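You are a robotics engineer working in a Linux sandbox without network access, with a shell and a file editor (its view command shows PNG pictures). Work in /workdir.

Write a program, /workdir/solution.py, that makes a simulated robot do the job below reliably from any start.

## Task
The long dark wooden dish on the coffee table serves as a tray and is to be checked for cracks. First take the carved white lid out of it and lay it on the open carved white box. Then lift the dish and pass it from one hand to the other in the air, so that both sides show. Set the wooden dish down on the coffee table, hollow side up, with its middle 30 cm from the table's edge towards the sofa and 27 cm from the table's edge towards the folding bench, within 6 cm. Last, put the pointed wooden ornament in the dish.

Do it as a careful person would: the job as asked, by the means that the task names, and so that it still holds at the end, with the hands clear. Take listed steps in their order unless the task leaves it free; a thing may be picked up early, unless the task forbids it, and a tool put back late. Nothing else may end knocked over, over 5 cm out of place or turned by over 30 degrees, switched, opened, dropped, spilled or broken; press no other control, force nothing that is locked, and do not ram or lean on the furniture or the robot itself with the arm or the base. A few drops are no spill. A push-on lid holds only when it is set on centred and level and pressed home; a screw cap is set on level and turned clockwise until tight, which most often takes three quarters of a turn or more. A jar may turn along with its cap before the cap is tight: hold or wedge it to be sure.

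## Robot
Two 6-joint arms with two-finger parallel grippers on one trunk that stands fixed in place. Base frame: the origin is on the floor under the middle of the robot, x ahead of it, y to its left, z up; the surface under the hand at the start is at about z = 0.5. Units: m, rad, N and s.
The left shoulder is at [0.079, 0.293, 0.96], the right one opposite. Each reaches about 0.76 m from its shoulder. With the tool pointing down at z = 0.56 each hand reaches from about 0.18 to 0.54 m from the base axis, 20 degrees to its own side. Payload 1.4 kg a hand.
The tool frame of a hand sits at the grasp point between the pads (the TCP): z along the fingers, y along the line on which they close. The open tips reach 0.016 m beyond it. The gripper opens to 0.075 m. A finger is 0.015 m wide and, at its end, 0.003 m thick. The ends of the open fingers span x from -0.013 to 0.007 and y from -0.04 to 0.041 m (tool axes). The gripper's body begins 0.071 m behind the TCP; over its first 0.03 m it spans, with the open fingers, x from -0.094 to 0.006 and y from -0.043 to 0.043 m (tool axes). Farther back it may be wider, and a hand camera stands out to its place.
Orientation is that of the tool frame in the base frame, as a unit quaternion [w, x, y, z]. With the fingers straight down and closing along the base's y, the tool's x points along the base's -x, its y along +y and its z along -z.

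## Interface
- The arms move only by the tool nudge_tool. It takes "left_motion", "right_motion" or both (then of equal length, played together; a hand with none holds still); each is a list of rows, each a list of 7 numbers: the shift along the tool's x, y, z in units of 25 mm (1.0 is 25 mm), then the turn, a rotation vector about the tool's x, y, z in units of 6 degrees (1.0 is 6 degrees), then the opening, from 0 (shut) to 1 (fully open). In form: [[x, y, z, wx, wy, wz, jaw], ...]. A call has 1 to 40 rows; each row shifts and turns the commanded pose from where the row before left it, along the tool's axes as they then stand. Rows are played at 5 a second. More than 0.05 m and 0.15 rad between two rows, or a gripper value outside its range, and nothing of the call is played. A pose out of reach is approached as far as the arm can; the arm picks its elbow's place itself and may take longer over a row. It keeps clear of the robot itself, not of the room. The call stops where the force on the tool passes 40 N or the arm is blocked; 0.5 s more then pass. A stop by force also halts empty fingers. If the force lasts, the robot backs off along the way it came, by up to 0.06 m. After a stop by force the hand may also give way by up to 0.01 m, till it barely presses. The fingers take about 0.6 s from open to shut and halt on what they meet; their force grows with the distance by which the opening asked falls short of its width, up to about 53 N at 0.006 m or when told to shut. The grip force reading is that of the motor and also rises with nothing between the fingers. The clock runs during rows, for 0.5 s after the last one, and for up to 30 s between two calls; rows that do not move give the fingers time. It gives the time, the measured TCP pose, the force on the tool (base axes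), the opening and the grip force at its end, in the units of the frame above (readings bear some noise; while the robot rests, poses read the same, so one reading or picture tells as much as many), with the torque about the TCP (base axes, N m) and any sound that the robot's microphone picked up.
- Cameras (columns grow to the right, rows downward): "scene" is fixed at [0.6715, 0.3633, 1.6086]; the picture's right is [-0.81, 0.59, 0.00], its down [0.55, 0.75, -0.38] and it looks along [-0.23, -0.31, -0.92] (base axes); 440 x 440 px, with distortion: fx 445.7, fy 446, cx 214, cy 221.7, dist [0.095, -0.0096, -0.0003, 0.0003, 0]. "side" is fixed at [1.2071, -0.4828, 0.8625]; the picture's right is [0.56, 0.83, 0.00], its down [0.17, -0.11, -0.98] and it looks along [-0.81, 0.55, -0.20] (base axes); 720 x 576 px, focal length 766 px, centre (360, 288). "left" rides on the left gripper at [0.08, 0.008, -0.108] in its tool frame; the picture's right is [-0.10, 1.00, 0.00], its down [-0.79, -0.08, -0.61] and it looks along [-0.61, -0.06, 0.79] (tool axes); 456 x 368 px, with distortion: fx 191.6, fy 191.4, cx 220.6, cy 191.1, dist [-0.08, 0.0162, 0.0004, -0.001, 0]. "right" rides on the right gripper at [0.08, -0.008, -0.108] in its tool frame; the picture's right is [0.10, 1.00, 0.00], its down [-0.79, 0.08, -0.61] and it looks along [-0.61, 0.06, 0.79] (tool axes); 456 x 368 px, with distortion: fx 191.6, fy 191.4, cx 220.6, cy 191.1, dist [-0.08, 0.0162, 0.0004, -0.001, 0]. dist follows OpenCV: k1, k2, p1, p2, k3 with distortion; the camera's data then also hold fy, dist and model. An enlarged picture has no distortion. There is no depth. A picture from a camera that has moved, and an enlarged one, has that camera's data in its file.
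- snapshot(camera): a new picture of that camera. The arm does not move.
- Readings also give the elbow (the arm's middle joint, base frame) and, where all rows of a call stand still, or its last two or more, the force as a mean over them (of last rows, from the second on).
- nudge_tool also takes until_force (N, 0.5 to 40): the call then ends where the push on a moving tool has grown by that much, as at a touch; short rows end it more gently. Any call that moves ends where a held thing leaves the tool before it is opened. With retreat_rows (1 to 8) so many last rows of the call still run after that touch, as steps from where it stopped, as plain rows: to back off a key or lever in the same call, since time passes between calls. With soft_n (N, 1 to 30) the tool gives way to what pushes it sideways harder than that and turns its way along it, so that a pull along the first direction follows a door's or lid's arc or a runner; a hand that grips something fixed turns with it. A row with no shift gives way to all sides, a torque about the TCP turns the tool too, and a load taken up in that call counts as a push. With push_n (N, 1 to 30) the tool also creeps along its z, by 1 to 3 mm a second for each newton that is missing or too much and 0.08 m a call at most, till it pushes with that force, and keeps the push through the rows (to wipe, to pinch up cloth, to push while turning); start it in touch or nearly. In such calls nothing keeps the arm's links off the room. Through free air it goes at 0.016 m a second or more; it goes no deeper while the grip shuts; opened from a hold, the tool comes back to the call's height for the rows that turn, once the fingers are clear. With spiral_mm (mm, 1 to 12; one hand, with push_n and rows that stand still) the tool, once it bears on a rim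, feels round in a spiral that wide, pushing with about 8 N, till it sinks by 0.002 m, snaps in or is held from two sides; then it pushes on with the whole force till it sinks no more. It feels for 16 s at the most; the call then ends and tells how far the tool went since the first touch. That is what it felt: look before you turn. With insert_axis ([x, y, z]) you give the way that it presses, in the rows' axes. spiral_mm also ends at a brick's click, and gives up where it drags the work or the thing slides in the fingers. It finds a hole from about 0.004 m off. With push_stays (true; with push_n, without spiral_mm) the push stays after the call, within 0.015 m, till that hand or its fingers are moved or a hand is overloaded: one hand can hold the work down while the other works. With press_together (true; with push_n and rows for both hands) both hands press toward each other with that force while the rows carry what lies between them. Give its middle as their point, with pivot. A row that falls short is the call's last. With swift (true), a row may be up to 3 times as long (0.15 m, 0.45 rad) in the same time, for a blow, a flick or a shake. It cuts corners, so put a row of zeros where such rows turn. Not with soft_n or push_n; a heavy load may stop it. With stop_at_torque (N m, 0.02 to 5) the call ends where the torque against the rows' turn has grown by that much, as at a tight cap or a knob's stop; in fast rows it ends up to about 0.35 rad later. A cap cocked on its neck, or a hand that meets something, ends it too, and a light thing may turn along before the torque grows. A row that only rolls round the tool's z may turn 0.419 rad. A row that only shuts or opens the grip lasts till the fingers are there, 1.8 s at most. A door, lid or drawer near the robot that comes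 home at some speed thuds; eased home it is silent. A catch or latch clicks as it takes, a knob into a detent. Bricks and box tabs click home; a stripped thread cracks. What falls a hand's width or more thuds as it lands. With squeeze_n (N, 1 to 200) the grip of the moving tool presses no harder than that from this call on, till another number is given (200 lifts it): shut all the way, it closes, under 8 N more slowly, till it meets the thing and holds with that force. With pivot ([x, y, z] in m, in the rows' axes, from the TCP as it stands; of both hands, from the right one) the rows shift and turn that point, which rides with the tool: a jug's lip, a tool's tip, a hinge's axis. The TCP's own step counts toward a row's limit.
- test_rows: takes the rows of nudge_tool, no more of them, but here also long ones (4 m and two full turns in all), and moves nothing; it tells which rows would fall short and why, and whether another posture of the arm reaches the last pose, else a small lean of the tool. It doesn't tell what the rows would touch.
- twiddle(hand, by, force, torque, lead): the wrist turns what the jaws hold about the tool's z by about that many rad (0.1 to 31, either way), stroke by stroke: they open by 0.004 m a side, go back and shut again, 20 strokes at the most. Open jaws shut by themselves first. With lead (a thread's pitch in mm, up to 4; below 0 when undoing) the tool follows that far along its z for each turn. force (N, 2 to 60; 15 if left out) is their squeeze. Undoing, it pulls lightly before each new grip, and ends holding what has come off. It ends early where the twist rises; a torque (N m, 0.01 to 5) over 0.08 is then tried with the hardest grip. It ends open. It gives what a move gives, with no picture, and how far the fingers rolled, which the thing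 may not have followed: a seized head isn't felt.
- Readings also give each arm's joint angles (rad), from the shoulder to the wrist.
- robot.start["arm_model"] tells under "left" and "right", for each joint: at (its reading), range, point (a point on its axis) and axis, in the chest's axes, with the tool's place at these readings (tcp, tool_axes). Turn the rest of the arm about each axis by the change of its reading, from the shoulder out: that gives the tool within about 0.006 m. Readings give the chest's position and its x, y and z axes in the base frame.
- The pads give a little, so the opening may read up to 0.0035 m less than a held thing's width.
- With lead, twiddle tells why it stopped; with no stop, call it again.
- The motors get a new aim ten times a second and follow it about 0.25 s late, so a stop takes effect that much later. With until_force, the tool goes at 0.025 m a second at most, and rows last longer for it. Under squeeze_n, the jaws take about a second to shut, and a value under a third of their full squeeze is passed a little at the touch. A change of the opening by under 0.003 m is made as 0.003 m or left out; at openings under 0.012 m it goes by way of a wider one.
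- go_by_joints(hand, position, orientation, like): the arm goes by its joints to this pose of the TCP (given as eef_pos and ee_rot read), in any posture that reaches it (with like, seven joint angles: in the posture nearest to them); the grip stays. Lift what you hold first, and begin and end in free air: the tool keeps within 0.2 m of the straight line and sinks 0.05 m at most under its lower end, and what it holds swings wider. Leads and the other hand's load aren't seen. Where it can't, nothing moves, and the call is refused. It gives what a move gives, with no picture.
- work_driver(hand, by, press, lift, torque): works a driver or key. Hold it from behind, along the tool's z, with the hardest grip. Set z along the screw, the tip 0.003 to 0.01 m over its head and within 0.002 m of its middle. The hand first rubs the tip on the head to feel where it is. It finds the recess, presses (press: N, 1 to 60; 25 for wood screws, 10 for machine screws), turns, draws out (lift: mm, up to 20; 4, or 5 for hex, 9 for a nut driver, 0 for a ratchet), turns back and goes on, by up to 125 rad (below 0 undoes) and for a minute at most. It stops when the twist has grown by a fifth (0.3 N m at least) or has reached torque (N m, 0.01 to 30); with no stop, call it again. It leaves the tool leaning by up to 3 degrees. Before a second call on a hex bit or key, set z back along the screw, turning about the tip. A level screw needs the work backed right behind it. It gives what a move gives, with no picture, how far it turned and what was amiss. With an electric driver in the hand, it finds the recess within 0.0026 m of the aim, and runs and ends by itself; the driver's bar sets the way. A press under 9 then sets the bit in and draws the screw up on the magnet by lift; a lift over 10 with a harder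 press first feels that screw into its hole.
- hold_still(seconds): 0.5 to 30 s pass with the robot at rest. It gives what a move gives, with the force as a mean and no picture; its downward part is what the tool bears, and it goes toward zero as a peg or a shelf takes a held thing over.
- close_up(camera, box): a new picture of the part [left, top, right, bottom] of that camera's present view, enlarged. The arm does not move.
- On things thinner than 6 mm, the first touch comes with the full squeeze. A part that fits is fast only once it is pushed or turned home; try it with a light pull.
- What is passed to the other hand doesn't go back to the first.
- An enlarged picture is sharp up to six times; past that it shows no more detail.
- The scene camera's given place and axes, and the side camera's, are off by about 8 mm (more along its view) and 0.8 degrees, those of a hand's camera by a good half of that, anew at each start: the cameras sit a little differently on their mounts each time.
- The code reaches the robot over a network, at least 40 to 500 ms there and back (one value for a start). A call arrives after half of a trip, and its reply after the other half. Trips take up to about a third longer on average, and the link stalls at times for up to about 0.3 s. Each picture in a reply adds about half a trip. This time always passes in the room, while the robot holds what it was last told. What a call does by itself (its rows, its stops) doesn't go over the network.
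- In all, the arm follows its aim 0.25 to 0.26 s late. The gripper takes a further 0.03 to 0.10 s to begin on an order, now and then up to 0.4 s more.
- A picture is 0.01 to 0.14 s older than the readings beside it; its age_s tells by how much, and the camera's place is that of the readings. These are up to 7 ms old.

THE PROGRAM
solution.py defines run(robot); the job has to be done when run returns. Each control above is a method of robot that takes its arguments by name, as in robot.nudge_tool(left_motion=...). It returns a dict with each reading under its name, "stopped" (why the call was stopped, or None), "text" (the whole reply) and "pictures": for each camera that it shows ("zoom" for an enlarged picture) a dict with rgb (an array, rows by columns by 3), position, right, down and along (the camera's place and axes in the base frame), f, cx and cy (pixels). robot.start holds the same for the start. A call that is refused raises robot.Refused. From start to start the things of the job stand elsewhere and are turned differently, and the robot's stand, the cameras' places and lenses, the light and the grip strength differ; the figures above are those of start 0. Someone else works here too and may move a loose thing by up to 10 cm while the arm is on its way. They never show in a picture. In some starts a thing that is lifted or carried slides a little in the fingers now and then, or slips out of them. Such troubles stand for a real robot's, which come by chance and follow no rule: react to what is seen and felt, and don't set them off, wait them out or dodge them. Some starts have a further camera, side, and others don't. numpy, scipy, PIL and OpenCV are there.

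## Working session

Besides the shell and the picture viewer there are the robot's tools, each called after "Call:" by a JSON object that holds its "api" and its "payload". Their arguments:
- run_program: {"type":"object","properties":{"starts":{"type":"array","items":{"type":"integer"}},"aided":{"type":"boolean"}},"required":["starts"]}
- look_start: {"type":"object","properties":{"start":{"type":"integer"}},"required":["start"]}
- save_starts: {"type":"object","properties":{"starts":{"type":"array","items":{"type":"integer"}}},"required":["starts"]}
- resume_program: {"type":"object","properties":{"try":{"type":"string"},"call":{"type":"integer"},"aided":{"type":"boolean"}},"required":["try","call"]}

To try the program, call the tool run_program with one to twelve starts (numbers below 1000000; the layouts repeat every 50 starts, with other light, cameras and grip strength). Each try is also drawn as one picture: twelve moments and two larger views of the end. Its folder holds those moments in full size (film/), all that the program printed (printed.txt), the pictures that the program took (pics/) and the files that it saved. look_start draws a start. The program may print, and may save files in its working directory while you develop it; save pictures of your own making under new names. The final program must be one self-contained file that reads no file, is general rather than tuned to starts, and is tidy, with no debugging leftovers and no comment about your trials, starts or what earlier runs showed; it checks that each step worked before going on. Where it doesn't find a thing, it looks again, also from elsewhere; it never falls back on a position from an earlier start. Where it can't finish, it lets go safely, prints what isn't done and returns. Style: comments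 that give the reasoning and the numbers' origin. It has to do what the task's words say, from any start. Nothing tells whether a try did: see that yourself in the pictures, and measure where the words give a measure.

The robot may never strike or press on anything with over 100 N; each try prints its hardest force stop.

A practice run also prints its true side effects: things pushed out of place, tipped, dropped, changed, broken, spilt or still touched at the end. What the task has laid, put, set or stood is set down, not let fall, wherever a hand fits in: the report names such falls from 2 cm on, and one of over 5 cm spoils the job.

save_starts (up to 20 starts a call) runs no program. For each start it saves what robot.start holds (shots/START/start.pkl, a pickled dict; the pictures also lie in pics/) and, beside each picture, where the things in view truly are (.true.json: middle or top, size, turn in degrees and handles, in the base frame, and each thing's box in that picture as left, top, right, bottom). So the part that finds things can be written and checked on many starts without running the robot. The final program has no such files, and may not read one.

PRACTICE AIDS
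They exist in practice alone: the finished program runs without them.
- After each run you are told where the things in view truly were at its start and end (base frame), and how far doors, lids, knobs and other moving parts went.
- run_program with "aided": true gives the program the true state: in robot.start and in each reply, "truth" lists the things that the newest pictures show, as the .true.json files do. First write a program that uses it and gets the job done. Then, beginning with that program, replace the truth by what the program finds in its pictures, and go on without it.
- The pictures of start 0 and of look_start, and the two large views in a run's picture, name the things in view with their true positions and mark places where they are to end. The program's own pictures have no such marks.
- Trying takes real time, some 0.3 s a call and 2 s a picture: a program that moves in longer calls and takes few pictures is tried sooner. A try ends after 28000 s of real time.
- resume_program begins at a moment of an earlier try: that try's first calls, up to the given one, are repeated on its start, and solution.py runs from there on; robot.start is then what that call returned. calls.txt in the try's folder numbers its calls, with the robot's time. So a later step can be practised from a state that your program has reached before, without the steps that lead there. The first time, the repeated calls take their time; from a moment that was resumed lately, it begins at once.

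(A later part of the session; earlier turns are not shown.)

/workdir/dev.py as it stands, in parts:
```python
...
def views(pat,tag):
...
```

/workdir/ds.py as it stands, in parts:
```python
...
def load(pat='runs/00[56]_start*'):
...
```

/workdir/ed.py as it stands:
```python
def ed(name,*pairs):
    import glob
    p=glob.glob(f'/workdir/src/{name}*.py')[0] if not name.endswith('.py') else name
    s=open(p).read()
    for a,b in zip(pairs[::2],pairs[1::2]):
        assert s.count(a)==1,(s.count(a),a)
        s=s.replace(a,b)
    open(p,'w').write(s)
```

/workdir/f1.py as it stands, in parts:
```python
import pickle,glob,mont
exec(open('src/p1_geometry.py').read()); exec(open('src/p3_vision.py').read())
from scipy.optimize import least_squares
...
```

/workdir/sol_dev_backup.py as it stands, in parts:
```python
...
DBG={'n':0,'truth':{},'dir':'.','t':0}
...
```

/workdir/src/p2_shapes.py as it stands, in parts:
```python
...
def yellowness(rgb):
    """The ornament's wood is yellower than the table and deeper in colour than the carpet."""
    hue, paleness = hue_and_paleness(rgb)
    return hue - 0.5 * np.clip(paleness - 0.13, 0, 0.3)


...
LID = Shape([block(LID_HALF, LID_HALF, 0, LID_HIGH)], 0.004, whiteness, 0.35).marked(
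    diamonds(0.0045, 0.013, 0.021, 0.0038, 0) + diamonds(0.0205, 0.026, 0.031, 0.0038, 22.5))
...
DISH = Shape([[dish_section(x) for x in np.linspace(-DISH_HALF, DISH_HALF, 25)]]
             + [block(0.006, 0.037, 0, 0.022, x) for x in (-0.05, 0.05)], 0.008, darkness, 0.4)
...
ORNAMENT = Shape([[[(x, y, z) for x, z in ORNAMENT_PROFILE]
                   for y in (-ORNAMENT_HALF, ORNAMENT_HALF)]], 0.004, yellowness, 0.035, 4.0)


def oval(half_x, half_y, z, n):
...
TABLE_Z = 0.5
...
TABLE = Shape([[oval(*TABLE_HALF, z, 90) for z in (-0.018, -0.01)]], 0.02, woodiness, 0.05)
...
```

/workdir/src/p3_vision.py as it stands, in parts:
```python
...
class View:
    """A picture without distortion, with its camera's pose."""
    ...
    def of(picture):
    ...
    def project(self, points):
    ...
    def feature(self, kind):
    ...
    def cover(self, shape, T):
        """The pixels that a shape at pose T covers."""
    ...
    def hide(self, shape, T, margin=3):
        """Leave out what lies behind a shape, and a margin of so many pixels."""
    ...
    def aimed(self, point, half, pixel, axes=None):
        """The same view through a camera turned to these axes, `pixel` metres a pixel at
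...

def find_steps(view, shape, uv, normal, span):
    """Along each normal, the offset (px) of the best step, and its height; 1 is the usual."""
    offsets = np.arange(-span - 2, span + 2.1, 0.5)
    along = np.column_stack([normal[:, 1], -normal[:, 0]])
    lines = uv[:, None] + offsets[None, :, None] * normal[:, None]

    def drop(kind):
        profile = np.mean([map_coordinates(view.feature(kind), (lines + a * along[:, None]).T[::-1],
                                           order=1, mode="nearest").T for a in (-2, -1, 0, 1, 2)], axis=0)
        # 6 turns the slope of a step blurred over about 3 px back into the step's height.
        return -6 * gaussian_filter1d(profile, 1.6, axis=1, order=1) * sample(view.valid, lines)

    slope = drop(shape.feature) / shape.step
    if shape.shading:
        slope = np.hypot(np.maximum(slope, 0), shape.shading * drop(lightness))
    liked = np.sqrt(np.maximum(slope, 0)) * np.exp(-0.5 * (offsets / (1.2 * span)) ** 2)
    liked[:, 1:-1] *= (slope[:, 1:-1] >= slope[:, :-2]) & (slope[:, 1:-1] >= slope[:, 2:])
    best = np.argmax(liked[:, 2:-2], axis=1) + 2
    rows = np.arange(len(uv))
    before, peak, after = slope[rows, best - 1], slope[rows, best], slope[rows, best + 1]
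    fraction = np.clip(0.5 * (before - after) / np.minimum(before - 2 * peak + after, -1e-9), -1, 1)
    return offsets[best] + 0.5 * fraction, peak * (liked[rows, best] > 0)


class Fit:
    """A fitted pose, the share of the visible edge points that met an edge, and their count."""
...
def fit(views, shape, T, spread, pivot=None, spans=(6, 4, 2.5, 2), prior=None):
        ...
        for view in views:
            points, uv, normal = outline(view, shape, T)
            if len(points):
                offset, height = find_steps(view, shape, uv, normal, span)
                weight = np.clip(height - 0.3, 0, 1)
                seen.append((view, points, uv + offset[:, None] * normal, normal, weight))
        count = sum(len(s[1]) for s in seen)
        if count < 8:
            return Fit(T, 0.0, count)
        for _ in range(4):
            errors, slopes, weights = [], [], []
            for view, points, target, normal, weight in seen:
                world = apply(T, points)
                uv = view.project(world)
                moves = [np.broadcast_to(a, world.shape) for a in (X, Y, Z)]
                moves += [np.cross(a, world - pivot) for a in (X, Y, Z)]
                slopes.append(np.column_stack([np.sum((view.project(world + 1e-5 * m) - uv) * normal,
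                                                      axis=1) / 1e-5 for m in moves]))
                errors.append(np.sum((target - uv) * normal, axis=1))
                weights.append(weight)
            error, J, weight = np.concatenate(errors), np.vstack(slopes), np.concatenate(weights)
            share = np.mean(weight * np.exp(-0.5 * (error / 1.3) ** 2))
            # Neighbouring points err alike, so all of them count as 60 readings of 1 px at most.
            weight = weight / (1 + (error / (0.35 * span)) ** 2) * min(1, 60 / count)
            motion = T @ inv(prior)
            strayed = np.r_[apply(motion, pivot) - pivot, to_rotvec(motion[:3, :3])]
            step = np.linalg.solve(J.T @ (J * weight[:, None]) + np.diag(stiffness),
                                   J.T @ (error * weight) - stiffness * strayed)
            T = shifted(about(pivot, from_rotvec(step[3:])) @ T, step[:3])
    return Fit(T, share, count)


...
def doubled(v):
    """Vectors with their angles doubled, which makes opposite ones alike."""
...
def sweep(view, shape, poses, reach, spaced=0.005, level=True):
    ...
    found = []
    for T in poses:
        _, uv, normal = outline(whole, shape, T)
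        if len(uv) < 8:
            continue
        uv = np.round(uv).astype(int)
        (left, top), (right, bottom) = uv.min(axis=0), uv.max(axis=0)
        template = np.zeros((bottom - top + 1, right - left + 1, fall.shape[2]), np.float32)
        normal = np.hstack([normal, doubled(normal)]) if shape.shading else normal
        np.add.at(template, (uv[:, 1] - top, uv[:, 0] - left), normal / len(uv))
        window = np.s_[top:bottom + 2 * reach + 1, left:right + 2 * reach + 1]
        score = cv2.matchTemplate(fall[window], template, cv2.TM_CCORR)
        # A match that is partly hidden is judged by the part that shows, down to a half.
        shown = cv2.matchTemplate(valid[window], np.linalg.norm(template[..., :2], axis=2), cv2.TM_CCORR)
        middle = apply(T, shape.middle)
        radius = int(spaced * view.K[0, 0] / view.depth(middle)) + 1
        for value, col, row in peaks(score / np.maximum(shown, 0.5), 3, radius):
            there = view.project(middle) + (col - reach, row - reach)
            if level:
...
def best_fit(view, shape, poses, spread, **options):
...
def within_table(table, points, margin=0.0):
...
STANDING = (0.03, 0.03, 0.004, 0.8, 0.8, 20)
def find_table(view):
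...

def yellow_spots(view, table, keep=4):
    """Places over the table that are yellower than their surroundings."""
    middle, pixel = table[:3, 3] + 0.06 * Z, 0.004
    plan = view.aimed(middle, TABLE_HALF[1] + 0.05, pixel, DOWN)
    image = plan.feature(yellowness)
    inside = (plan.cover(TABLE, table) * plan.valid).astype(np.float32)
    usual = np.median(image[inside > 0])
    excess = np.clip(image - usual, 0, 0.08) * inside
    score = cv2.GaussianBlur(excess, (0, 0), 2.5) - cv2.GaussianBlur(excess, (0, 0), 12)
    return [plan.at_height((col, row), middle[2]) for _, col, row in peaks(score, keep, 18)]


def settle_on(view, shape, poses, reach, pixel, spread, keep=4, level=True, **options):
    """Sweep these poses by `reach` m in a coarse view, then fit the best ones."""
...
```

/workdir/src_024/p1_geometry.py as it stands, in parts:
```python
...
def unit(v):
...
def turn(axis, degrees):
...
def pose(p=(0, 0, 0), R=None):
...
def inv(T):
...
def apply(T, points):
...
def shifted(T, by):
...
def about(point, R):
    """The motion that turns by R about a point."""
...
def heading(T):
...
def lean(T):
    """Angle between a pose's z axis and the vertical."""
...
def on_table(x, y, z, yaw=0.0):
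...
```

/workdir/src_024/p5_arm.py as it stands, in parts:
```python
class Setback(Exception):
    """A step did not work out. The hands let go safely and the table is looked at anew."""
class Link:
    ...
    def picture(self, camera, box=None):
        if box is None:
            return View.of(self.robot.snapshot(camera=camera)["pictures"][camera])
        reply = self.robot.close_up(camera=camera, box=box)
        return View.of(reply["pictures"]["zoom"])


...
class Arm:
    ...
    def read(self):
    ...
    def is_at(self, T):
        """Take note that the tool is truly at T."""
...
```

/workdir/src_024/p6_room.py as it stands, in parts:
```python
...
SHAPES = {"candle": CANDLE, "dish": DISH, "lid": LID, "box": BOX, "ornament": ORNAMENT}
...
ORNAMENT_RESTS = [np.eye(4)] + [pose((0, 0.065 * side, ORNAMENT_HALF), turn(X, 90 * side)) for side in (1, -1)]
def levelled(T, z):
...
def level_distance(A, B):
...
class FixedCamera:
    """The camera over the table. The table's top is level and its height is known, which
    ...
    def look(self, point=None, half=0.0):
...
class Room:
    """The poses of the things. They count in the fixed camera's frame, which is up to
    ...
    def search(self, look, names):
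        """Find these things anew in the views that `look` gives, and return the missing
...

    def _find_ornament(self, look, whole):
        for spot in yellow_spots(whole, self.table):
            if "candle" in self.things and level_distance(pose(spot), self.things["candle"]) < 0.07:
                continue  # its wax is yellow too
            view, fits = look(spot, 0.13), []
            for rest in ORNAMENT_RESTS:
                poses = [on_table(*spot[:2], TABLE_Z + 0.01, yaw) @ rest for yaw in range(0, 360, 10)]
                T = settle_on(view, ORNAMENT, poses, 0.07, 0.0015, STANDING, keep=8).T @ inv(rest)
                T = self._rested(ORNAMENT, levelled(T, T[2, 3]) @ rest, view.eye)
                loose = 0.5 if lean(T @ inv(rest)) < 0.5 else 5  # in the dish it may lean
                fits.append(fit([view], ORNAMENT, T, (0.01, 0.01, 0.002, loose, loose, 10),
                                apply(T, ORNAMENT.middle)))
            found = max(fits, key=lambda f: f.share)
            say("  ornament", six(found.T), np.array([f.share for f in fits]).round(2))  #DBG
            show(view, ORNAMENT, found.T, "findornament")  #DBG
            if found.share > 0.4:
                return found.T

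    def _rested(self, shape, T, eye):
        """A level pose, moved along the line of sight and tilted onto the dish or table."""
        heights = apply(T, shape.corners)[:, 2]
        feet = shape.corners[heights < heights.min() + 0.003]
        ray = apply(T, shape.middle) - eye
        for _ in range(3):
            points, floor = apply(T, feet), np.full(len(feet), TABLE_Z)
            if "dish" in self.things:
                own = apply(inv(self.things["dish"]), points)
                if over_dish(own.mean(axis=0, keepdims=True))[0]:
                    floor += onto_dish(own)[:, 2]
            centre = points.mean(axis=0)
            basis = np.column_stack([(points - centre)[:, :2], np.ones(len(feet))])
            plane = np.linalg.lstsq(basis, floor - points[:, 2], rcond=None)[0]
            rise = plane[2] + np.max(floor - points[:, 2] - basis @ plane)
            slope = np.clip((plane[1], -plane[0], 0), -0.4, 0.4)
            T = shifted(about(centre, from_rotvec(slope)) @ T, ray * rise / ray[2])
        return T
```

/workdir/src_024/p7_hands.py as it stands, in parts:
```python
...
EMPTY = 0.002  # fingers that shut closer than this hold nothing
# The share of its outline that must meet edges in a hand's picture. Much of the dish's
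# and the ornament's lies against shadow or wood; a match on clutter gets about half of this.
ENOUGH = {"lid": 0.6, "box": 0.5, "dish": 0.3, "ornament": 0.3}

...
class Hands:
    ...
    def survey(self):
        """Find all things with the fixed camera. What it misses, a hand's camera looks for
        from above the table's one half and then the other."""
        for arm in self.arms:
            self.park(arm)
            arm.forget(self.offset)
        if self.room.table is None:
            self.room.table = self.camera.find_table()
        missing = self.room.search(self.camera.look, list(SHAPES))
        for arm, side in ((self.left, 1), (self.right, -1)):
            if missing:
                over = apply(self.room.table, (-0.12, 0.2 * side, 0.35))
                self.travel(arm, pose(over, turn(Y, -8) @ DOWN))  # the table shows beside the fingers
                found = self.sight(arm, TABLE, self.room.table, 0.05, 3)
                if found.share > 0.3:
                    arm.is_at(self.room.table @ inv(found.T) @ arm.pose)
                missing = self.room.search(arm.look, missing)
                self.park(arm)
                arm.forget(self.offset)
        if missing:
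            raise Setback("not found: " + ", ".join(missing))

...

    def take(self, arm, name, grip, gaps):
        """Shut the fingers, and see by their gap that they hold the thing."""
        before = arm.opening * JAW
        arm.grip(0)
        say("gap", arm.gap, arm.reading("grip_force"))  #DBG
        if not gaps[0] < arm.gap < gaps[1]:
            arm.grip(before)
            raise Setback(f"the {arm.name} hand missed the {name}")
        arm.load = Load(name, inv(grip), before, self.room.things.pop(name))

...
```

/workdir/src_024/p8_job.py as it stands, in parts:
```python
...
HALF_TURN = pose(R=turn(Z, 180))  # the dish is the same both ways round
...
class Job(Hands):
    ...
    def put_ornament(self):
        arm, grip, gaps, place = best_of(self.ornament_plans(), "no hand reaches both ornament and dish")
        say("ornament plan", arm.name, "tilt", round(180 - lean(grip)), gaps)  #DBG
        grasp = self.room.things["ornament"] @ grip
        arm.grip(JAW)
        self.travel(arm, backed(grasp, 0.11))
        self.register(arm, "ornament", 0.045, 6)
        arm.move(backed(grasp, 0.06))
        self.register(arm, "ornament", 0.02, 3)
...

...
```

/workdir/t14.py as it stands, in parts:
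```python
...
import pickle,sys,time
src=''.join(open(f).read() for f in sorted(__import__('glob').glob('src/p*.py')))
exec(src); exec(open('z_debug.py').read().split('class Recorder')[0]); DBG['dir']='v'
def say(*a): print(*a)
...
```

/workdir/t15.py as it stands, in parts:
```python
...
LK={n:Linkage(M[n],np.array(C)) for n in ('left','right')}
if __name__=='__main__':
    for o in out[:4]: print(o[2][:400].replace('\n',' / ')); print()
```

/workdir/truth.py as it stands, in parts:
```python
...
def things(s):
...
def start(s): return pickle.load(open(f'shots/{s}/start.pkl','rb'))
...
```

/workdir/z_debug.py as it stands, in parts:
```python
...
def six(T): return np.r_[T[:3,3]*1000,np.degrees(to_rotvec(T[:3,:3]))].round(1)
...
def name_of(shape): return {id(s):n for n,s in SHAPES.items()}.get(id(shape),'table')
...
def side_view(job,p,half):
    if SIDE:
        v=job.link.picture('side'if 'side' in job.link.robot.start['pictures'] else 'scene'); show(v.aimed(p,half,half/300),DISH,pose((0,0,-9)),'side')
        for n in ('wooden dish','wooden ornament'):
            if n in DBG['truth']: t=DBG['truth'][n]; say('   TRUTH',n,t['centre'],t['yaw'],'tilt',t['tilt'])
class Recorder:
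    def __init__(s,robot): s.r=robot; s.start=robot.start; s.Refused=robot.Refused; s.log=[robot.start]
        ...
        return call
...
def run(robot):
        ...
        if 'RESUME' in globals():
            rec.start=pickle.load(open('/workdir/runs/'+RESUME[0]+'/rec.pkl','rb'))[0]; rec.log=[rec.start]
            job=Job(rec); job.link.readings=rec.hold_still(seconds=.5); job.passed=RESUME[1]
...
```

View /workdir/v/a.png

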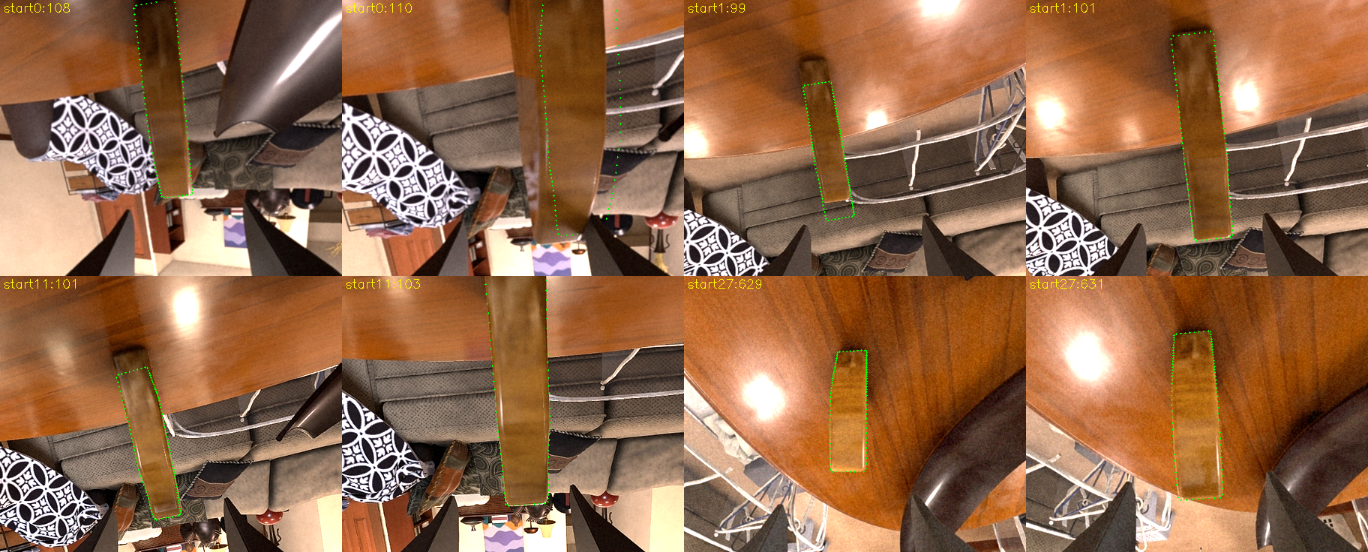

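```bash
cd /workdir && python - <<'E'
from ed import ed
ed('p3','''def find_steps(view''','''BAL = 0.75  #DBG
def say_of(normal):
    """Weights, 1 in all, by which the few points on a slim thing's ends are not outvoted."""
    weight = np.sum(np.maximum(normal @ normal.T, 0) ** 8, axis=1) ** -BAL
    return weight / weight.sum()


def find_steps(view''',
'''            share = np.mean(weight * np.exp(-0.5 * (error / 1.3) ** 2))
''','''            share = np.sum(says * weight * np.exp(-0.5 * (error / 1.3) ** 2))
''','''            return Fit(T, 0.0, count)
''','''            return Fit(T, 0.0, count)
        says = say_of(np.vstack([s[3] for s in seen]))
''','''            weight = weight / (1 + (error / (0.35 * span)) ** 2) * min(1, 60 / count)
''','''            weight = weight / (1 + (error / (0.35 * span)) ** 2) * says * min(count, 60)
''','''        normal = np.hstack([normal, doubled(normal)]) if shape.shading else normal
        np.add.at(template, (uv[:, 1] - top, uv[:, 0] - left), normal / len(uv))
''','''        ways = np.hstack([normal, doubled(normal)]) if shape.shading else normal
        np.add.at(template, (uv[:, 1] - top, uv[:, 0] - left), ways * say_of(normal)[:, None])
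''')
E
cat > t24.py <<'E'
# consistency of first and second hand look, for a shape
exec(open('dev.py').read())
import truth
from multiprocessing import Pool
cv2.setNumThreads(1)
name=sys.argv[1]; shape={'ornament':ORNAMENT,'dish':DISH,'lid':LID}[name]
S=[]
FLIP=about(0.004*X,turn(Z,180))
for d in sorted(glob.glob('runs/018_*')+glob.glob('runs/024_*')):
    s=int(re.search(r'start(\d+)',d).group(1)); t=truth.things(s)['wooden ornament']; vs=views(d,name); n=0
    for a,b in zip(vs,vs[1:]):
        if int(b[0].split(':')[1])-int(a[0].split(':')[1])==2 and n<(2 if name=='dish' else 1):
            if name=='ornament' and (np.linalg.norm(a[3][:2,3]-t['centre'][:2])>.04 or s==0): continue
            S.append((a,b,t)); n+=1
def sight(v,guess,reach,slack):
    middle=apply(guess,shape.middle); towards=unit(middle-v.eye)
    poses=[shifted(about(middle,turn(Z,a))@guess,towards*d) for a in (-slack,0,slack) for d in np.linspace(-.6,.6,5)*reach]
    return settle_on(v,shape,poses,reach,max(.0009,shape.radius/100),(reach/3,)*3+(slack/2,)*3,keep=10,level=False,prior=guess,pivot=apply(v.camera,(0,0,.134)))
def one(x):
    global BAL
    (ta,va,Ta,ga),(tb,vb,Tb,gb),t=x; out=[]; corr=ga@inv(Ta)
    if name=='ornament' and abs((heading(ga)-t['yaw']+180)%360-180)>90: ga=ga@FLIP
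    for BAL in (0,.5,.75,1):
        f=sight(va,ga,.045,6); g=sight(vb,corr@f.T,.02,3); P=apply(inv(ga),apply(va.camera,(0,0,.134))) if name=='dish' else shape.middle
        out.append((f.share,g.share,*(apply(inv(corr@f.T)@g.T,P)-P)*1000,*(apply(inv(ga)@f.T,P)-P)*1000))
    return out
with Pool(2) as p: R=np.array(p.map(one,S))
for k in range(4): print((0,.5,.75,1)[k],'share min',R[:,k,:2].min(0).round(2),'med',np.median(R[:,k,:2],0).round(2),'2nd-1st rms',np.sqrt((R[:,k,2:5]**2).mean(0)).round(1),'max',np.abs(R[:,k,2:5]).max(0).round(),'1st-guess rms',np.sqrt((R[:,k,5:]**2).mean(0)).round(1))
if len(sys.argv)>2:
    for x,r in zip(S,R): print(x[0][0][4:].ljust(12),r[0,2:].round(),r[2,2:].round())
E
time python t24.py ornament v; python t24.py dish; python t24.py lid
```

```text
0 share min [0.72 0.79] med [0.86 0.84] 2nd-1st rms [5.4 2.8 4. ] max [12.  6. 11.] 1st-guess rms [12.5 14.2 10.1]
0.5 share min [0.76 0.77] med [0.85 0.84] 2nd-1st rms [6.5 2.9 4.2] max [15.  6. 10.] 1st-guess rms [12.2 14.4 11.7]
0.75 share min [0.77 0.77] med [0.85 0.83] 2nd-1st rms [6.6 3.  4.3] max [16.  6. 10.] 1st-guess rms [12.2 14.4 11.5]
1 share min [0.79 0.76] med [0.86 0.84] 2nd-1st rms [5.2 2.9 4. ] max [13.  6. 10.] 1st-guess rms [12.1 15.1 11.3]
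start1:99    [  4.   6.  -6.  24. -32. -16.] [  6.   6.   2.  21. -32. -25.]
start20:103  [-4. -0.  1. -1. -2.  1.] [-16.   2.  -6.  -1.  -1.  -6.]
start36:106  [  6.  -2.  -1.  20. -17.  -5.] [  5.  -3.  -1.  20. -17.  -5.]
start4:100   [-2.  1.  1. 14. 10.  2.] [-3.  1. -5. 14. 10.  2.]
start11:101  [-12.   6.  11.  12. -22.  19.] [-13.   6.  10.  13. -22.  20.]
start12:100  [-10.   3.   2.  -2.  12.  -9.] [-6.  3.  2. -2. 12. -9.]
start2:102   [ 2.  1.  1. -8.  6. -9.] [ 3.  1.  3. -8.  6. -9.]
start27:629  [-5. -0.  1.  5.  2. -3.] [-5. -1.  2.  4.  3. -4.]
start5:98    [-4.  2.  5. 14. -7. -6.] [-4.  2.  4. 15. -7. -6.]
start6:97    [  0.  -1.   5. -19. -10.   7.] [  0.  -1.   5. -19. -11.   7.]
start7:105   [ -1.   2.  -1.  -4. -15.  15.] [ -1.   3.  -1.  -4. -15.  15.]
start8:105   [  1.   2.   1.   5.  13. -11.] [  1.   1.   1.   5.  13. -11.]
start9:103   [ 2.  2.  2.  3.  3. -7.] [ 2.  2.  3.  4.  2. -8.]
0 share min [0.48 0.33] med [0.67 0.56] 2nd-1st rms [4.4 3.4 2.8] max [12.  7.  6.] 1st-guess rms [13.2 10.4 12.7]
0.5 share min [0.48 0.33] med [0.7  0.55] 2nd-1st rms [4.2 3.1 2.6] max [12.  7.  5.] 1st-guess rms [13.7 10.3 13.6]
0.75 share min [0.49 0.33] med [0.7  0.55] 2nd-1st rms [4.2 3.2 2.5] max [12.  7.  5.] 1st-guess rms [13.7 10.4 13.6]
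1 share min [0.51 0.34] med [0.72 0.56] 2nd-1st rms [4.2 3.1 2.4] max [12.  8.  4.] 1st-guess rms [13.8 10.4 13.6]
0 share min [0.84 0.75] med [0.92 0.9 ] 2nd-1st rms [1.7 1.7 1. ] max [7. 4. 2.] 1st-guess rms [10.5 14.1  4.5]
0.5 share min [0.84 0.74] med [0.92 0.9 ] 2nd-1st rms [1.7 1.7 1. ] max [7. 4. 2.] 1st-guess rms [10.5 14.1  4.6]
0.75 share min [0.83 0.74] med [0.92 0.9 ] 2nd-1st rms [1.8 1.6 1. ] max [7. 4. 2.] 1st-guess rms [10.5 14.2  4.6]
1 share min [0.83 0.73] med [0.92 0.89] 2nd-1st rms [1.8 1.6 0.9] max [7. 4. 3.] 1st-guess rms [10.5 14.2  4.7]
real	0m11.266s
user	0m21.554s
sys	0m0.298s
```

```bash
cd /workdir && python - <<'E'
from ed import ed
import re
s=open('src/p3_vision.py').read()
a=s.index('BAL = 0.75'); b=s.index('def find_steps(view'); open('src/p3_vision.py','w').write(s[:a]+s[b:])
ed('p3','np.sum(says * weight * np.exp','np.mean(weight * np.exp',
'''        says = say_of(np.vstack([s[3] for s in seen]))
''','','* says * min(count, 60)','* min(1, 60 / count)','ways * say_of(normal)[:, None])','ways / len(uv))')
ed('p2','''    return hue - 0.5 * np.clip(paleness - 0.13, 0, 0.3)
''','''    coloured = np.clip((0.5 - paleness) / 0.15, 0, 1)  # the hue of a grey is only noise
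    return hue * coloured - 0.5 * np.clip(paleness - 0.13, 0, 0.3)
''','''0.004, yellowness, 0.035, 4.0)
''','''0.004, yellowness, 0.035, 4.0)
MIRRORED = about(0.006 * X, turn(Z, 180))  # so turned, its belly and point fill the same room
''')
s=open('src/p6_room.py').read()
a=s.index('    def _find_ornament'); b=s.index('    def _rested')
open('src/p6_room.py','w').write(s[:a]+'''    def _find_ornament(self, look, whole):
        """The best match at the yellow spots; a clear one ends the search."""
        best = Fit(None, 0.5, 0)
        for spot in yellow_spots(whole, self.table):
            if "candle" in self.things and level_distance(pose(spot), self.things["candle"]) < 0.07:
                continue  # its wax is yellow too
            view = look(spot, 0.13)
            for rest in ORNAMENT_RESTS:
                poses = [on_table(*spot[:2], TABLE_Z + 0.01, yaw) @ rest for yaw in range(0, 360, 10)]
                T = settle_on(view, ORNAMENT, poses, 0.07, 0.0015, STANDING, keep=8).T @ inv(rest)
                T = self._rested(ORNAMENT, levelled(T, T[2, 3]) @ rest, view.eye)
                loose = 0.5 if lean(T @ inv(rest)) < 0.5 else 5  # in the dish it may lean
                found = best_fit(view, ORNAMENT, [T, T @ MIRRORED], (0.01, 0.01, 0.002, loose, loose, 10),
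                                 pivot=apply(T, ORNAMENT.middle))
                say("  ornament", six(found.T), f"{found.share:.2f}")  #DBG
                if found.share > best.share and within_table(self.table, apply(found.T, ORNAMENT.middle)):
                    best = found
                    show(view, ORNAMENT, found.T, "findornament")  #DBG
            if best.share > 0.65:
                break
        return best.T

'''+s[b:])
s=open('src/p7_hands.py').read()
a=s.index('    def sight('); b=s.index('    def take(')
open('src/p7_hands.py','w').write(s[:a]+'''    def sight(self, arm, shape, guesses, reach, slack):
        """Fit a shape in a hand's picture, within `reach` m and `slack` degrees of each guess."""
        middle, fits = apply(guesses[0], shape.middle), []
        view = arm.look(middle, shape.radius + reach)
        if arm.load:
            view.hide(arm.load.shape, arm.pose @ arm.load.held, 4)
        towards = unit(middle - view.eye)
        for guess in guesses:
            poses = [shifted(about(middle, turn(Z, angle)) @ guess, towards * depth)
                     for angle in (-slack, 0, slack) for depth in np.linspace(-0.6, 0.6, 5) * reach]
            fits.append(settle_on(view, shape, poses, reach, max(0.0009, shape.radius / 100),
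                                  (reach / 3,) * 3 + (slack / 2,) * 3, keep=10, level=False,
                                  prior=guess, pivot=arm.pose[:3, 3]))
            found = fits[-1]  #DBG
            say(arm.name, "sees", name_of(shape), six(found.T @ inv(guess))[3:], ((found.T - guess)[:3, 3] * 1000).round(1), f"{found.share:.2f}", found.count)  #DBG
            if found.share >= max(f.share for f in fits): show(view, shape, found.T, name_of(shape), guess)  #DBG
        return fits

    def register(self, arm, name, reach, slack, or_turned=None):
        """Correct the arm's belief so that a thing which it sees is where it is known to be.
        If that takes more than `reach` m, it is the thing that has been moved. Returns
        whether the thing fits clearly better when turned as `or_turned` tells."""
        guesses = [self.room.things[name]]
        guesses += [] if or_turned is None else [guesses[0] @ or_turned]
        fits = self.sight(arm, SHAPES[name], guesses, reach, slack)
        turned = int(fits[-1].share > fits[0].share + 0.06)
        truly = guesses[turned] @ inv(fits[turned].T) @ arm.pose
        if fits[turned].share < ENOUGH[name] or level_distance(truly, arm.pose) > reach:
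            raise Setback(f"the {name} is not seen where it was")
        self.room.things[name] = guesses[turned]
        arm.is_at(truly)
        say("   offset", (arm.offset * 1000).round(1), "skew", six(pose(R=arm.skew))[3:])  #DBG
        return turned

'''+s[b:])
ed('p7','found = self.sight(arm, TABLE, self.room.table, 0.05, 3)','found, = self.sight(arm, TABLE, [self.room.table], 0.05, 3)',
'''# The share of its outline that must meet edges in a hand's picture. Much of the dish's
# and the ornament's lies against shadow or wood; a match on clutter gets about half of this.
ENOUGH = {"lid": 0.6, "box": 0.5, "dish": 0.3, "ornament": 0.3}''','''# The share of its outline that must meet edges in a hand's picture. Much of the dish's
# lies against shadow; a match on clutter gets about half of this.
ENOUGH = {"lid": 0.6, "box": 0.5, "dish": 0.3, "ornament": 0.5}''')
ed('p8','''        self.register(arm, "ornament", 0.045, 6)
''','''        if self.register(arm, "ornament", 0.045, 6, MIRRORED):  # from above, both ways look alike
            grip, place = MIRRORED @ grip, place @ HALF_TURN
''')
E
sed -i 's/^SH=.*/SH=[0,2.5,4]/' t21.py; python t21.py | head -3; python t22.py | awk '{print $1,$4}' | tr '\n' ' '
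cat > t25.py <<'E'
# offline: Room.search on the recorded scene pictures of each survey of a run
import pickle,sys,time,glob
src=''.join(open(f).read() for f in sorted(glob.glob('src/p*.py')))
exec(src); exec(open('z_debug.py').read().split('class Recorder')[0]); DBG['dir']='v'
OUT=[]
def say(*a): OUT.append(' '.join(map(str,a)))
def show(*a): pass
class FakeLink:
    def __init__(s,L): s.pics=[(k.get('box'),list(r['pictures'].values())[0]) for n,k,r in L]
    def picture(s,cam,box=None):
        if box is None: return View.of([p for b,p in s.pics if b is None][-1])
        b,p=min([(b,p) for b,p in s.pics if b is not None],key=lambda bp:np.abs(np.subtract(bp[0],box)).sum())
        return View.of(p)
def surveys(d):
    L=pickle.load(open(d+'/rec.pkl','rb'))[1:]; out=[]; cur=[]
    for l in L+[('x',{},{})]:
        if l[1].get('camera')=='scene' and (cur or l[0]=='snapshot'): cur.append(l)
        elif cur: out.append(cur); cur=[]
    return out
def one(d):
    S=surveys(d); cam=FixedCamera(FakeLink(S[0])); room=Room(); room.table=cam.find_table(); res=[]
    for s in (S[0],S[-1]):
        cam.link=FakeLink(s); OUT.clear(); room.search(cam.look,list(SHAPES))
        T=room.things.get('ornament')
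        res.append(f"{(T[:3,3]*1000).round()} {heading(T):.0f} lean {lean(T):.0f} "+' '.join(o.split()[-1] for o in OUT if o.startswith('  ornament')))
    return d[5:]+' '+' | '.join(res)
if __name__=='__main__':
    from multiprocessing import Pool
    cv2.setNumThreads(1)
    with Pool(2) as p: print('\n'.join(p.map(one,sorted(sum((glob.glob(a) for a in sys.argv[1:]),[])))))
E
echo; time python t25.py 'runs/024_*' 'runs/018_start20' 'runs/018_start0'
```

```text
0 flips 3 of 28 yaw rms 3.2 max 14.0 share min/med 0.34 0.72 far 1
2.5 flips 3 of 28 yaw rms 4.2 max 18.0 share min/med 0.53 0.79 far 2
4 flips 3 of 28 yaw rms 3.4 max 18.0 share min/med 0.57 0.82 far 2
start0:108 0.80/0.74 start0:110 0.24/0.29 start1:99 0.82/0.79 start1:101 0.86/0.78 start20:103 0.88/0.72 start20:105 0.86/0.72 start36:106 0.86/0.59 start36:108 0.86/0.57 start4:100 0.90/0.81 start4:102 0.83/0.79 start11:101 0.69/0.70 start11:103 0.87/0.86 start12:100 0.73/0.69 start12:102 0.83/0.81 start2:102 0.91/0.77 start2:104 0.85/0.69 start27:629 0.84/0.75 start27:631 0.86/0.78 start5:98 0.91/0.77 start5:100 0.90/0.80 start6:97 0.88/0.59 start6:99 0.85/0.47 start7:96 0.89/0.50 start7:105 0.91/0.49 start8:105 0.87/0.78 start8:107 0.83/0.80 start9:103 0.80/0.74 start9:105 0.79/0.76 
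018_start0 [681. 156. 498.] 157 lean 1 0.64 0.31 0.29 0.57 0.50 0.60 0.64 0.63 0.54 0.61 0.47 0.45 | [517. 366. 528.] -136 lean 1 0.72 0.28 0.43
018_start20 [478. 218. 500.] -61 lean 0 0.61 0.33 0.44 0.75 0.43 0.53 | [447. 374. 528.] 125 lean 8 0.77 0.59 0.47
024_start11 [624.  12. 500.] 178 lean 1 0.57 0.34 0.37 0.19 0.39 0.37 0.00 0.00 0.00 0.47 0.35 0.26 | [447. 269. 529.] 52 lean 6 0.88 0.48 0.48
024_start12 [598. 115. 499.] 145 lean 1 0.81 0.23 0.29 | [451. 290. 528.] 112 lean 2 0.79 0.41 0.38
024_start2 [234. -92. 515.] 130 lean 90 0.60 0.30 0.32 0.42 0.63 0.62 0.47 0.53 0.60 0.00 0.70 0.66 | [442. 385. 528.] 135 lean 2 0.81 0.35 0.39
024_start25 [ 425. -296.  500.] 47 lean 0 0.56 0.31 0.28 0.72 0.16 0.49 | [680.  81. 499.] 80 lean 1 0.58 0.33 0.32 0.32 0.32 0.27 0.38 0.30 0.35
024_start27 [561. 215. 498.] -107 lean 1 0.62 0.24 0.25 0.15 0.21 0.19 0.19 0.45 0.40 0.00 0.23 0.22 | [265.  -5. 515.] 91 lean 90 0.60 0.25 0.32 0.00 0.13 0.23 0.00 0.75 0.69
024_start5 [514. 125. 499.] -24 lean 1 0.73 0.31 0.30 | [422. 326. 528.] -52 lean 2 0.92 0.36 0.38
024_start6 [569. 134. 498.] 80 lean 1 0.68 0.24 0.28 | [440. 334. 529.] 141 lean 6 0.89 0.33 0.35
024_start7 [595.  90. 500.] -142 lean 1 0.72 0.22 0.21 | [420. 310. 528.] 165 lean 5 0.77 0.27 0.37
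024_start8 [615. 259. 499.] 38 lean 1 0.60 0.23 0.25 0.00 0.32 0.32 0.01 0.10 0.10 0.00 0.00 0.00 | [484. 368. 529.] -42 lean 8 0.67 0.22 0.25
024_start9 [504. 198. 499.] 20 lean 1 0.75 0.38 0.35 | [455. 355. 528.] -51 lean 2 0.87 0.51 0.38
real	0m37.701s
user	1m12.355s
sys	0m0.382s
```

```bash
cd /workdir && cat > t26.py <<'E'
exec(open('t25.py').read().split('def one(d)')[0])
import truth,re
def one(d):
    S=surveys(d); cam=FixedCamera(FakeLink(S[0])); room=Room(); room.table=cam.find_table(); res=[]
    whole=cam.whole; usual=np.median(whole.feature(yellowness)[whole.cover(TABLE,room.table)>0])
    for s in (S[0],S[-1]):
        cam.link=FakeLink(s); room.search(cam.look,['candle','dish']); whole=cam.look()
        real=True
        for k,spot in enumerate(yellow_spots(whole,room.table)):
            if level_distance(pose(spot),room.things['candle'])<.07: continue
            view=cam.look(spot,.13); c=view.project(spot)
            if np.abs(c-220).max()>25: view=whole.aimed(spot,.13,.0007); tag='~'
            else: tag=''
            u=np.median(view.feature(yellowness)[view.cover(TABLE,room.table)*view.valid>0])
            r=[]
            for rest in ORNAMENT_RESTS:
                poses=[on_table(*spot[:2],TABLE_Z+.01,yaw)@rest for yaw in range(0,360,10)]
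                T=settle_on(view,ORNAMENT,poses,.07,.0015,STANDING,keep=8).T@inv(rest)
                T=room._rested(ORNAMENT,levelled(T,T[2,3])@rest,view.eye); loose=.5 if lean(T@inv(rest))<.5 else 5
                f=best_fit(view,ORNAMENT,[T,T@MIRRORED],(.01,.01,.002,loose,loose,10),pivot=apply(T,ORNAMENT.middle))
                m=view.cover(ORNAMENT,f.T)*view.valid>0
                r.append((f.share,np.mean(view.feature(yellowness)[m]>usual+.025) if m.any() else 0))
            res.append(tag+str(k)+':'+' '.join(f'{a*100:.0f}/{b*100:.0f}' for a,b in (r if not tag else [max(r,key=np.prod)])))
        res.append('|')
    return d[9:].ljust(8)+'  '.join(res)
if __name__=='__main__':
    from multiprocessing import Pool
    cv2.setNumThreads(1)
    with Pool(2) as p: print('\n'.join(p.map(one,sorted(sum((glob.glob(a) for a in sys.argv[1:]),[])))))
E
time python t26.py 'runs/024_*' 'runs/018_start20' 'runs/018_start0' 'runs/018_start36'
```

```text
start0  0:64/87 31/29 29/29  ~1:30/22  ~2:34/23  ~3:33/15  |  0:72/92 28/31 43/30  ~1:24/5  ~3:24/5  |
start20 0:61/70 33/33 44/39  ~1:47/84  ~2:44/50  |  0:77/79 59/37 47/35  ~1:59/89  ~3:25/42  |
start36 0:72/39 33/26 31/19  ~2:51/50  ~3:25/42  |  0:63/52 34/15 28/24  ~2:29/9  ~3:30/0  |
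start11 0:57/81 34/32 37/40  ~1:32/19  ~2:23/9  ~3:35/24  |  0:88/96 48/26 48/26  ~1:72/95  ~2:42/20  |
start12 0:81/74 23/29 29/25  ~2:38/83  ~3:23/24  |  0:79/93 41/48 38/48  ~2:62/92  ~3:24/6  |
start2  0:60/68 30/24 32/27  ~1:23/74  ~2:35/51  ~3:25/85  |  0:81/83 35/31 39/42  ~1:24/79  ~2:28/11  |
start25 0:56/53 31/1 28/2  ~2:40/10  ~3:23/9  |  0:58/53 33/1 32/1  2:32/1 32/1 27/1  ~3:12/3  |
start27 0:62/92 24/29 25/30  ~1:29/47  ~2:46/9  ~3:21/3  |  0:60/92 25/48 32/46  ~2:21/2  ~3:19/32  |
start5  0:73/77 31/26 30/18  ~1:26/6  ~3:29/16  |  0:92/91 36/25 38/33  ~2:25/7  ~3:15/9  |
start6  0:68/67 24/4 28/22  ~2:58/81  |  0:89/92 33/29 35/24  ~2:77/91  |
start7  0:72/91 22/22 21/29  ~2:37/28  ~3:36/3  |  0:77/93 27/59 37/61  ~1:84/94  |
start8  0:60/58 23/24 25/32  ~1:18/1  ~2:17/9  ~3:22/2  |  0:67/93 22/53 25/51  ~1:16/15  ~2:28/16  ~3:23/2  |
start9  0:75/80 38/25 35/26  ~1:26/10  ~2:26/8  |  0:87/94 51/29 38/32  ~1:34/8  ~2:25/8  ~3:23/22  |
real	0m47.609s
user	1m30.686s
sys	0m0.315s
```

```bash
cd /workdir && python - <<'E'
from ed import ed
s=open('src/p6_room.py').read()
a=s.index('    def _find_ornament'); b=s.index('    def _rested')
open('src/p6_room.py','w').write(s[:a]+'''    def _find_ornament(self, look, whole):
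        """The first yellow spot where its outline fits and has its colour within."""
        usual = np.median(seen_on(whole, TABLE, self.table, yellowness))
        for spot in yellow_spots(whole, self.table, usual):
            if "candle" in self.things and level_distance(pose(spot), self.things["candle"]) < 0.07:
                continue  # its wax is yellow too
            view, fits = look(spot, 0.13), []
            for rest in ORNAMENT_RESTS:
                poses = [on_table(*spot[:2], TABLE_Z + 0.01, yaw) @ rest for yaw in range(0, 360, 10)]
                T = settle_on(view, ORNAMENT, poses, 0.07, 0.0015, STANDING, keep=8).T @ inv(rest)
                T = self._rested(ORNAMENT, levelled(T, T[2, 3]) @ rest, view.eye)
                loose = 0.5 if lean(T @ inv(rest)) < 0.5 else 5  # in the dish it may lean
                fits.append(best_fit(view, ORNAMENT, [T, T @ MIRRORED], (0.01, 0.01, 0.002, loose, loose, 10),
                                     pivot=apply(T, ORNAMENT.middle)))
            found = max(fits, key=lambda f: f.share)
            yellow = seen_on(view, ORNAMENT, found.T, yellowness) > usual + 0.025
            say("  ornament", six(found.T), np.array([f.share for f in fits]).round(2), round(yellow.sum() / (yellow.size + 1), 2))  #DBG
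            show(view, ORNAMENT, found.T, "findornament")  #DBG
            if found.share > 0.45 and yellow.sum() > 0.25 * yellow.size and within_table(self.table, found.T[:3, 3]):
                return found.T

'''+s[b:])
ed('p3','''def yellow_spots(view, table, keep=4):
    """Places over the table that are yellower than their surroundings."""''','''def seen_on(view, shape, T, kind):
    """A feature's values in all pixels that a shape covers."""
    return view.feature(kind)[view.cover(shape, T) * view.valid > 0]


def yellow_spots(view, table, usual, keep=4):
    """Places over the table that are yellower than usual, the clearest first."""''',
'''    image = plan.feature(yellowness)
    inside = (plan.cover(TABLE, table) * plan.valid).astype(np.float32)
    usual = np.median(image[inside > 0])
    excess = np.clip(image - usual, 0, 0.08) * inside
''','''    excess = np.clip(plan.feature(yellowness) - usual, 0, 0.08) * plan.cover(TABLE, table) * plan.valid
''')
E
python t25.py 'runs/024_*' 'runs/018_start20' 'runs/018_start36' | cut -c1-150; for d in runs/024_start* runs/018_start{0,1,4,20,36}; do echo "${d:5} $(grep -A3 -m1 'sees box' $d/dbg.txt | sed -E 's/\[[0-9]+\] //; s/ +/ /g; s/\[ /[/g' | grep -v offset | tr '\n' ' ' | sed 's/right //g') $(grep -m1 'at seat' $d/dbg.txt| sed -E 's/\[[0-9]+\] //; s/ +/ /g')" | cut -c1-200; done
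```

```text
018_start20 [469. 241. 500.] 120 lean 1 0.7 | [447. 374. 528.] 125 lean 8 0.72
018_start36 [587.  57. 499.] 58 lean 1 0.39 | [453. 220. 527.] 124 lean 8 0.52
024_start11 [624.  12. 500.] 178 lean 1 0.81 | [447. 269. 529.] 52 lean 6 0.96
024_start12 [598. 115. 499.] 145 lean 1 0.74 | [451. 290. 528.] 112 lean 2 0.92
024_start2 [550. 189. 499.] -169 lean 1 0.68 | [442. 385. 528.] 135 lean 2 0.84
024_start25 [680.  81. 499.] 81 lean 1 0.53 | [680.  81. 499.] 80 lean 1 0.53
024_start27 [561. 215. 498.] -107 lean 1 0.91 | [456. 385. 527.] 150 lean 2 0.91
024_start5 [514. 125. 499.] -24 lean 1 0.77 | [422. 326. 528.] -52 lean 2 0.91
024_start6 [569. 134. 498.] 80 lean 1 0.67 | [440. 334. 529.] 141 lean 6 0.92
024_start7 [595.  90. 500.] -142 lean 1 0.91 | [420. 310. 528.] 165 lean 5 0.93
024_start8 [615. 259. 499.] 38 lean 1 0.58 | [484. 368. 529.] -42 lean 8 0.93
024_start9 [504. 198. 499.] 20 lean 1 0.8 | [455. 355. 528.] -51 lean 2 0.94
024_start11 sees box [0.2 -1.6 -0.1] [1.6 -1.1 1.9] 0.79 143 holds [-0. 0. 0.1 0.1 0.1 0. ] 0.84 176 0.0672 at seat [2.4 0.9 3.7 0.1 -0.3 0. ]  at seat [ 2.4 0.9 3.7 0.1 -0.3 0. ]
024_start12 sees box [1.2 -1.5 -0.6] [2.4 5.3 4.6] 0.89 131 holds [0. 0. -0.1 0. 0. 0. ] 0.75 175 0.067 at seat [5.9 4.1 4.7 0.4 -0.8 -0.1]  at seat [ 5.9 4.1 4.7 0.4 -0.8 -0.1]
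024_start2 sees box [0.6 -0.5 -0.3] [-2.4 4.8 4.6] 0.83 208 holds [-0.1 -0. 0.1 -0.1 0. -0. ] 0.90 176 0.0672 at seat [5.7 3.2 5.6 0.2 -0.4 -0. ]  at seat [ 5.7 3.2 5.6 0.2 -0.4 -0. ]
024_start25 sees box [1.2 -1.4 -0.1] [-3.4 9.5 3.8] 0.75 174 holds [-0.1 -0. 0.1 0.1 0.1 0. ] 0.77 178 0.0673 at seat [5.9 3.5 3.7 0.5 -0.9 0.1]  at seat [ 5.9 3.5 3.7 0.5 -0.9 0.1]
024_start27 sees box [0.8 -0.7 0.3] [-2.6 11. 2.7] 0.82 208 holds [-0. -0. -0. -0. -0. 0.] 0.90 176 0.0671 at seat [8. 5.9 6.1 0.9 -1.1 -0.2]  at seat [ 8. 5.9 6.1 0.9 -1.1 -0.2]
024_start5 sees box [0.1 -0.7 0. ] [-3.2 1.8 2.8] 0.78 149 holds [-0.1 -0. 0. -0.1 0. 0.1] 0.75 178 0.0672 at seat [3.4 1.7 4.6 0. -0.2 -0.1]  at seat [ 3.4 1.7 4.6 0. -0.2 -0.1]
024_start6 sees box [1.6 -0.4 -0.4] [-5.5 7.7 4.3] 0.79 161 holds [0. -0. -0.1 0.1 0.1 0.1] 0.80 178 0.0671 at seat [3.4 3.8 4.4 0.1 -0.6 -0.1]  at seat [ 3.4 3.8 4.4 0.1 -0.6 -0.1]
024_start7 sees box [1. -1.6 -0.1] [0.9 1.3 5.9] 0.80 146 holds [0.1 -0. -0.1 0.1 0.1 0. ] 0.81 178 0.0672 at seat [4.8 2.6 4.4 0.2 -0.6 0.3]  at seat [ 4.8 2.6 4.4 0.2 -0.6 0.3]
024_start8 sees box [-0.4 -0.6 -0.6] [2.2 -7.2 4.6] 0.77 208 holds [-0.2 0. 0.1 -0.1 0.4 0.1] 0.87 174 0.0674 at seat [3.4 3.6 3.7 0. -0.7 -0.1]  at seat [ 3.4 3.6 3.7 0. -0.7 -0.1]
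024_start9 sees box [-0.9 -0. -0.5] [0. -5.2 1.7] 0.74 208 holds [0. 0. -0.1 0.1 0.1 0. ] 0.87 176 0.067 at seat [5.9 3.8 3.8 0.2 -0.7 0.1]  at seat [ 5.9 3.8 3.8 0.2 -0.7 0.1]
018_start0 sees box [0.5 0.7 -0. ] [-7.7 10.6 2.8] 0.81 208 holds [1.3 0. 0.3 0.1 -3.4 0.4] 0.87 177 0.0672 at seat [5.2 1.8 2.2 0.4 -0.4 -0.1]  at seat [ 5.2 1.8 2.2 0.4 -0.4 -0.1]
018_start1 sees box [-0.3 -3.8 0.2] [5.8 -2.6 14.7] 0.71 128 holds [1.5 -0.1 2.2 -0.4 -4.3 0.4] 0.72 179 0.0672 at seat [1.4 1.1 -3. 0.4 -0.3 0.2]  at seat [ 1.4 1.1 -3. 0.4 -0.3 0.2]
018_start4 sees box [1.3 0.4 0.4] [-7. 12.2 3.5] 0.69 208 holds [-0.3 0.2 1.4 1.4 -2.1 3.2] 0.88 177 0.0672 at seat [6. 3.2 3.8 0.2 -0.6 0.3]  at seat [ 6. 3.2 3.8 0.2 -0.6 0.3]
018_start20 sees box [1.2 0.6 -0.4] [-7.8 12. 5. ] 0.78 208 holds [1.1 0. 0.7 0.2 -3.2 0.4] 0.92 176 0.0671 at seat [3.5 3.7 2.9 0.5 -0.2 0. ]  at seat [ 3.5 3.7 2.9 0.5 -0.2 0. ]
018_start36 sees box [1.2 -1.9 -0.4] [4.4 5.2 3. ] 0.81 131 holds [-0.1 -0. 0.1 -0.1 -0. -0. ] 0.78 175 0.0671 at seat [2.8 2.4 4.4 0.3 -0. -0.1]  at seat [ 2.8 2.4 4.4 0.3 -0. -0.1]
```

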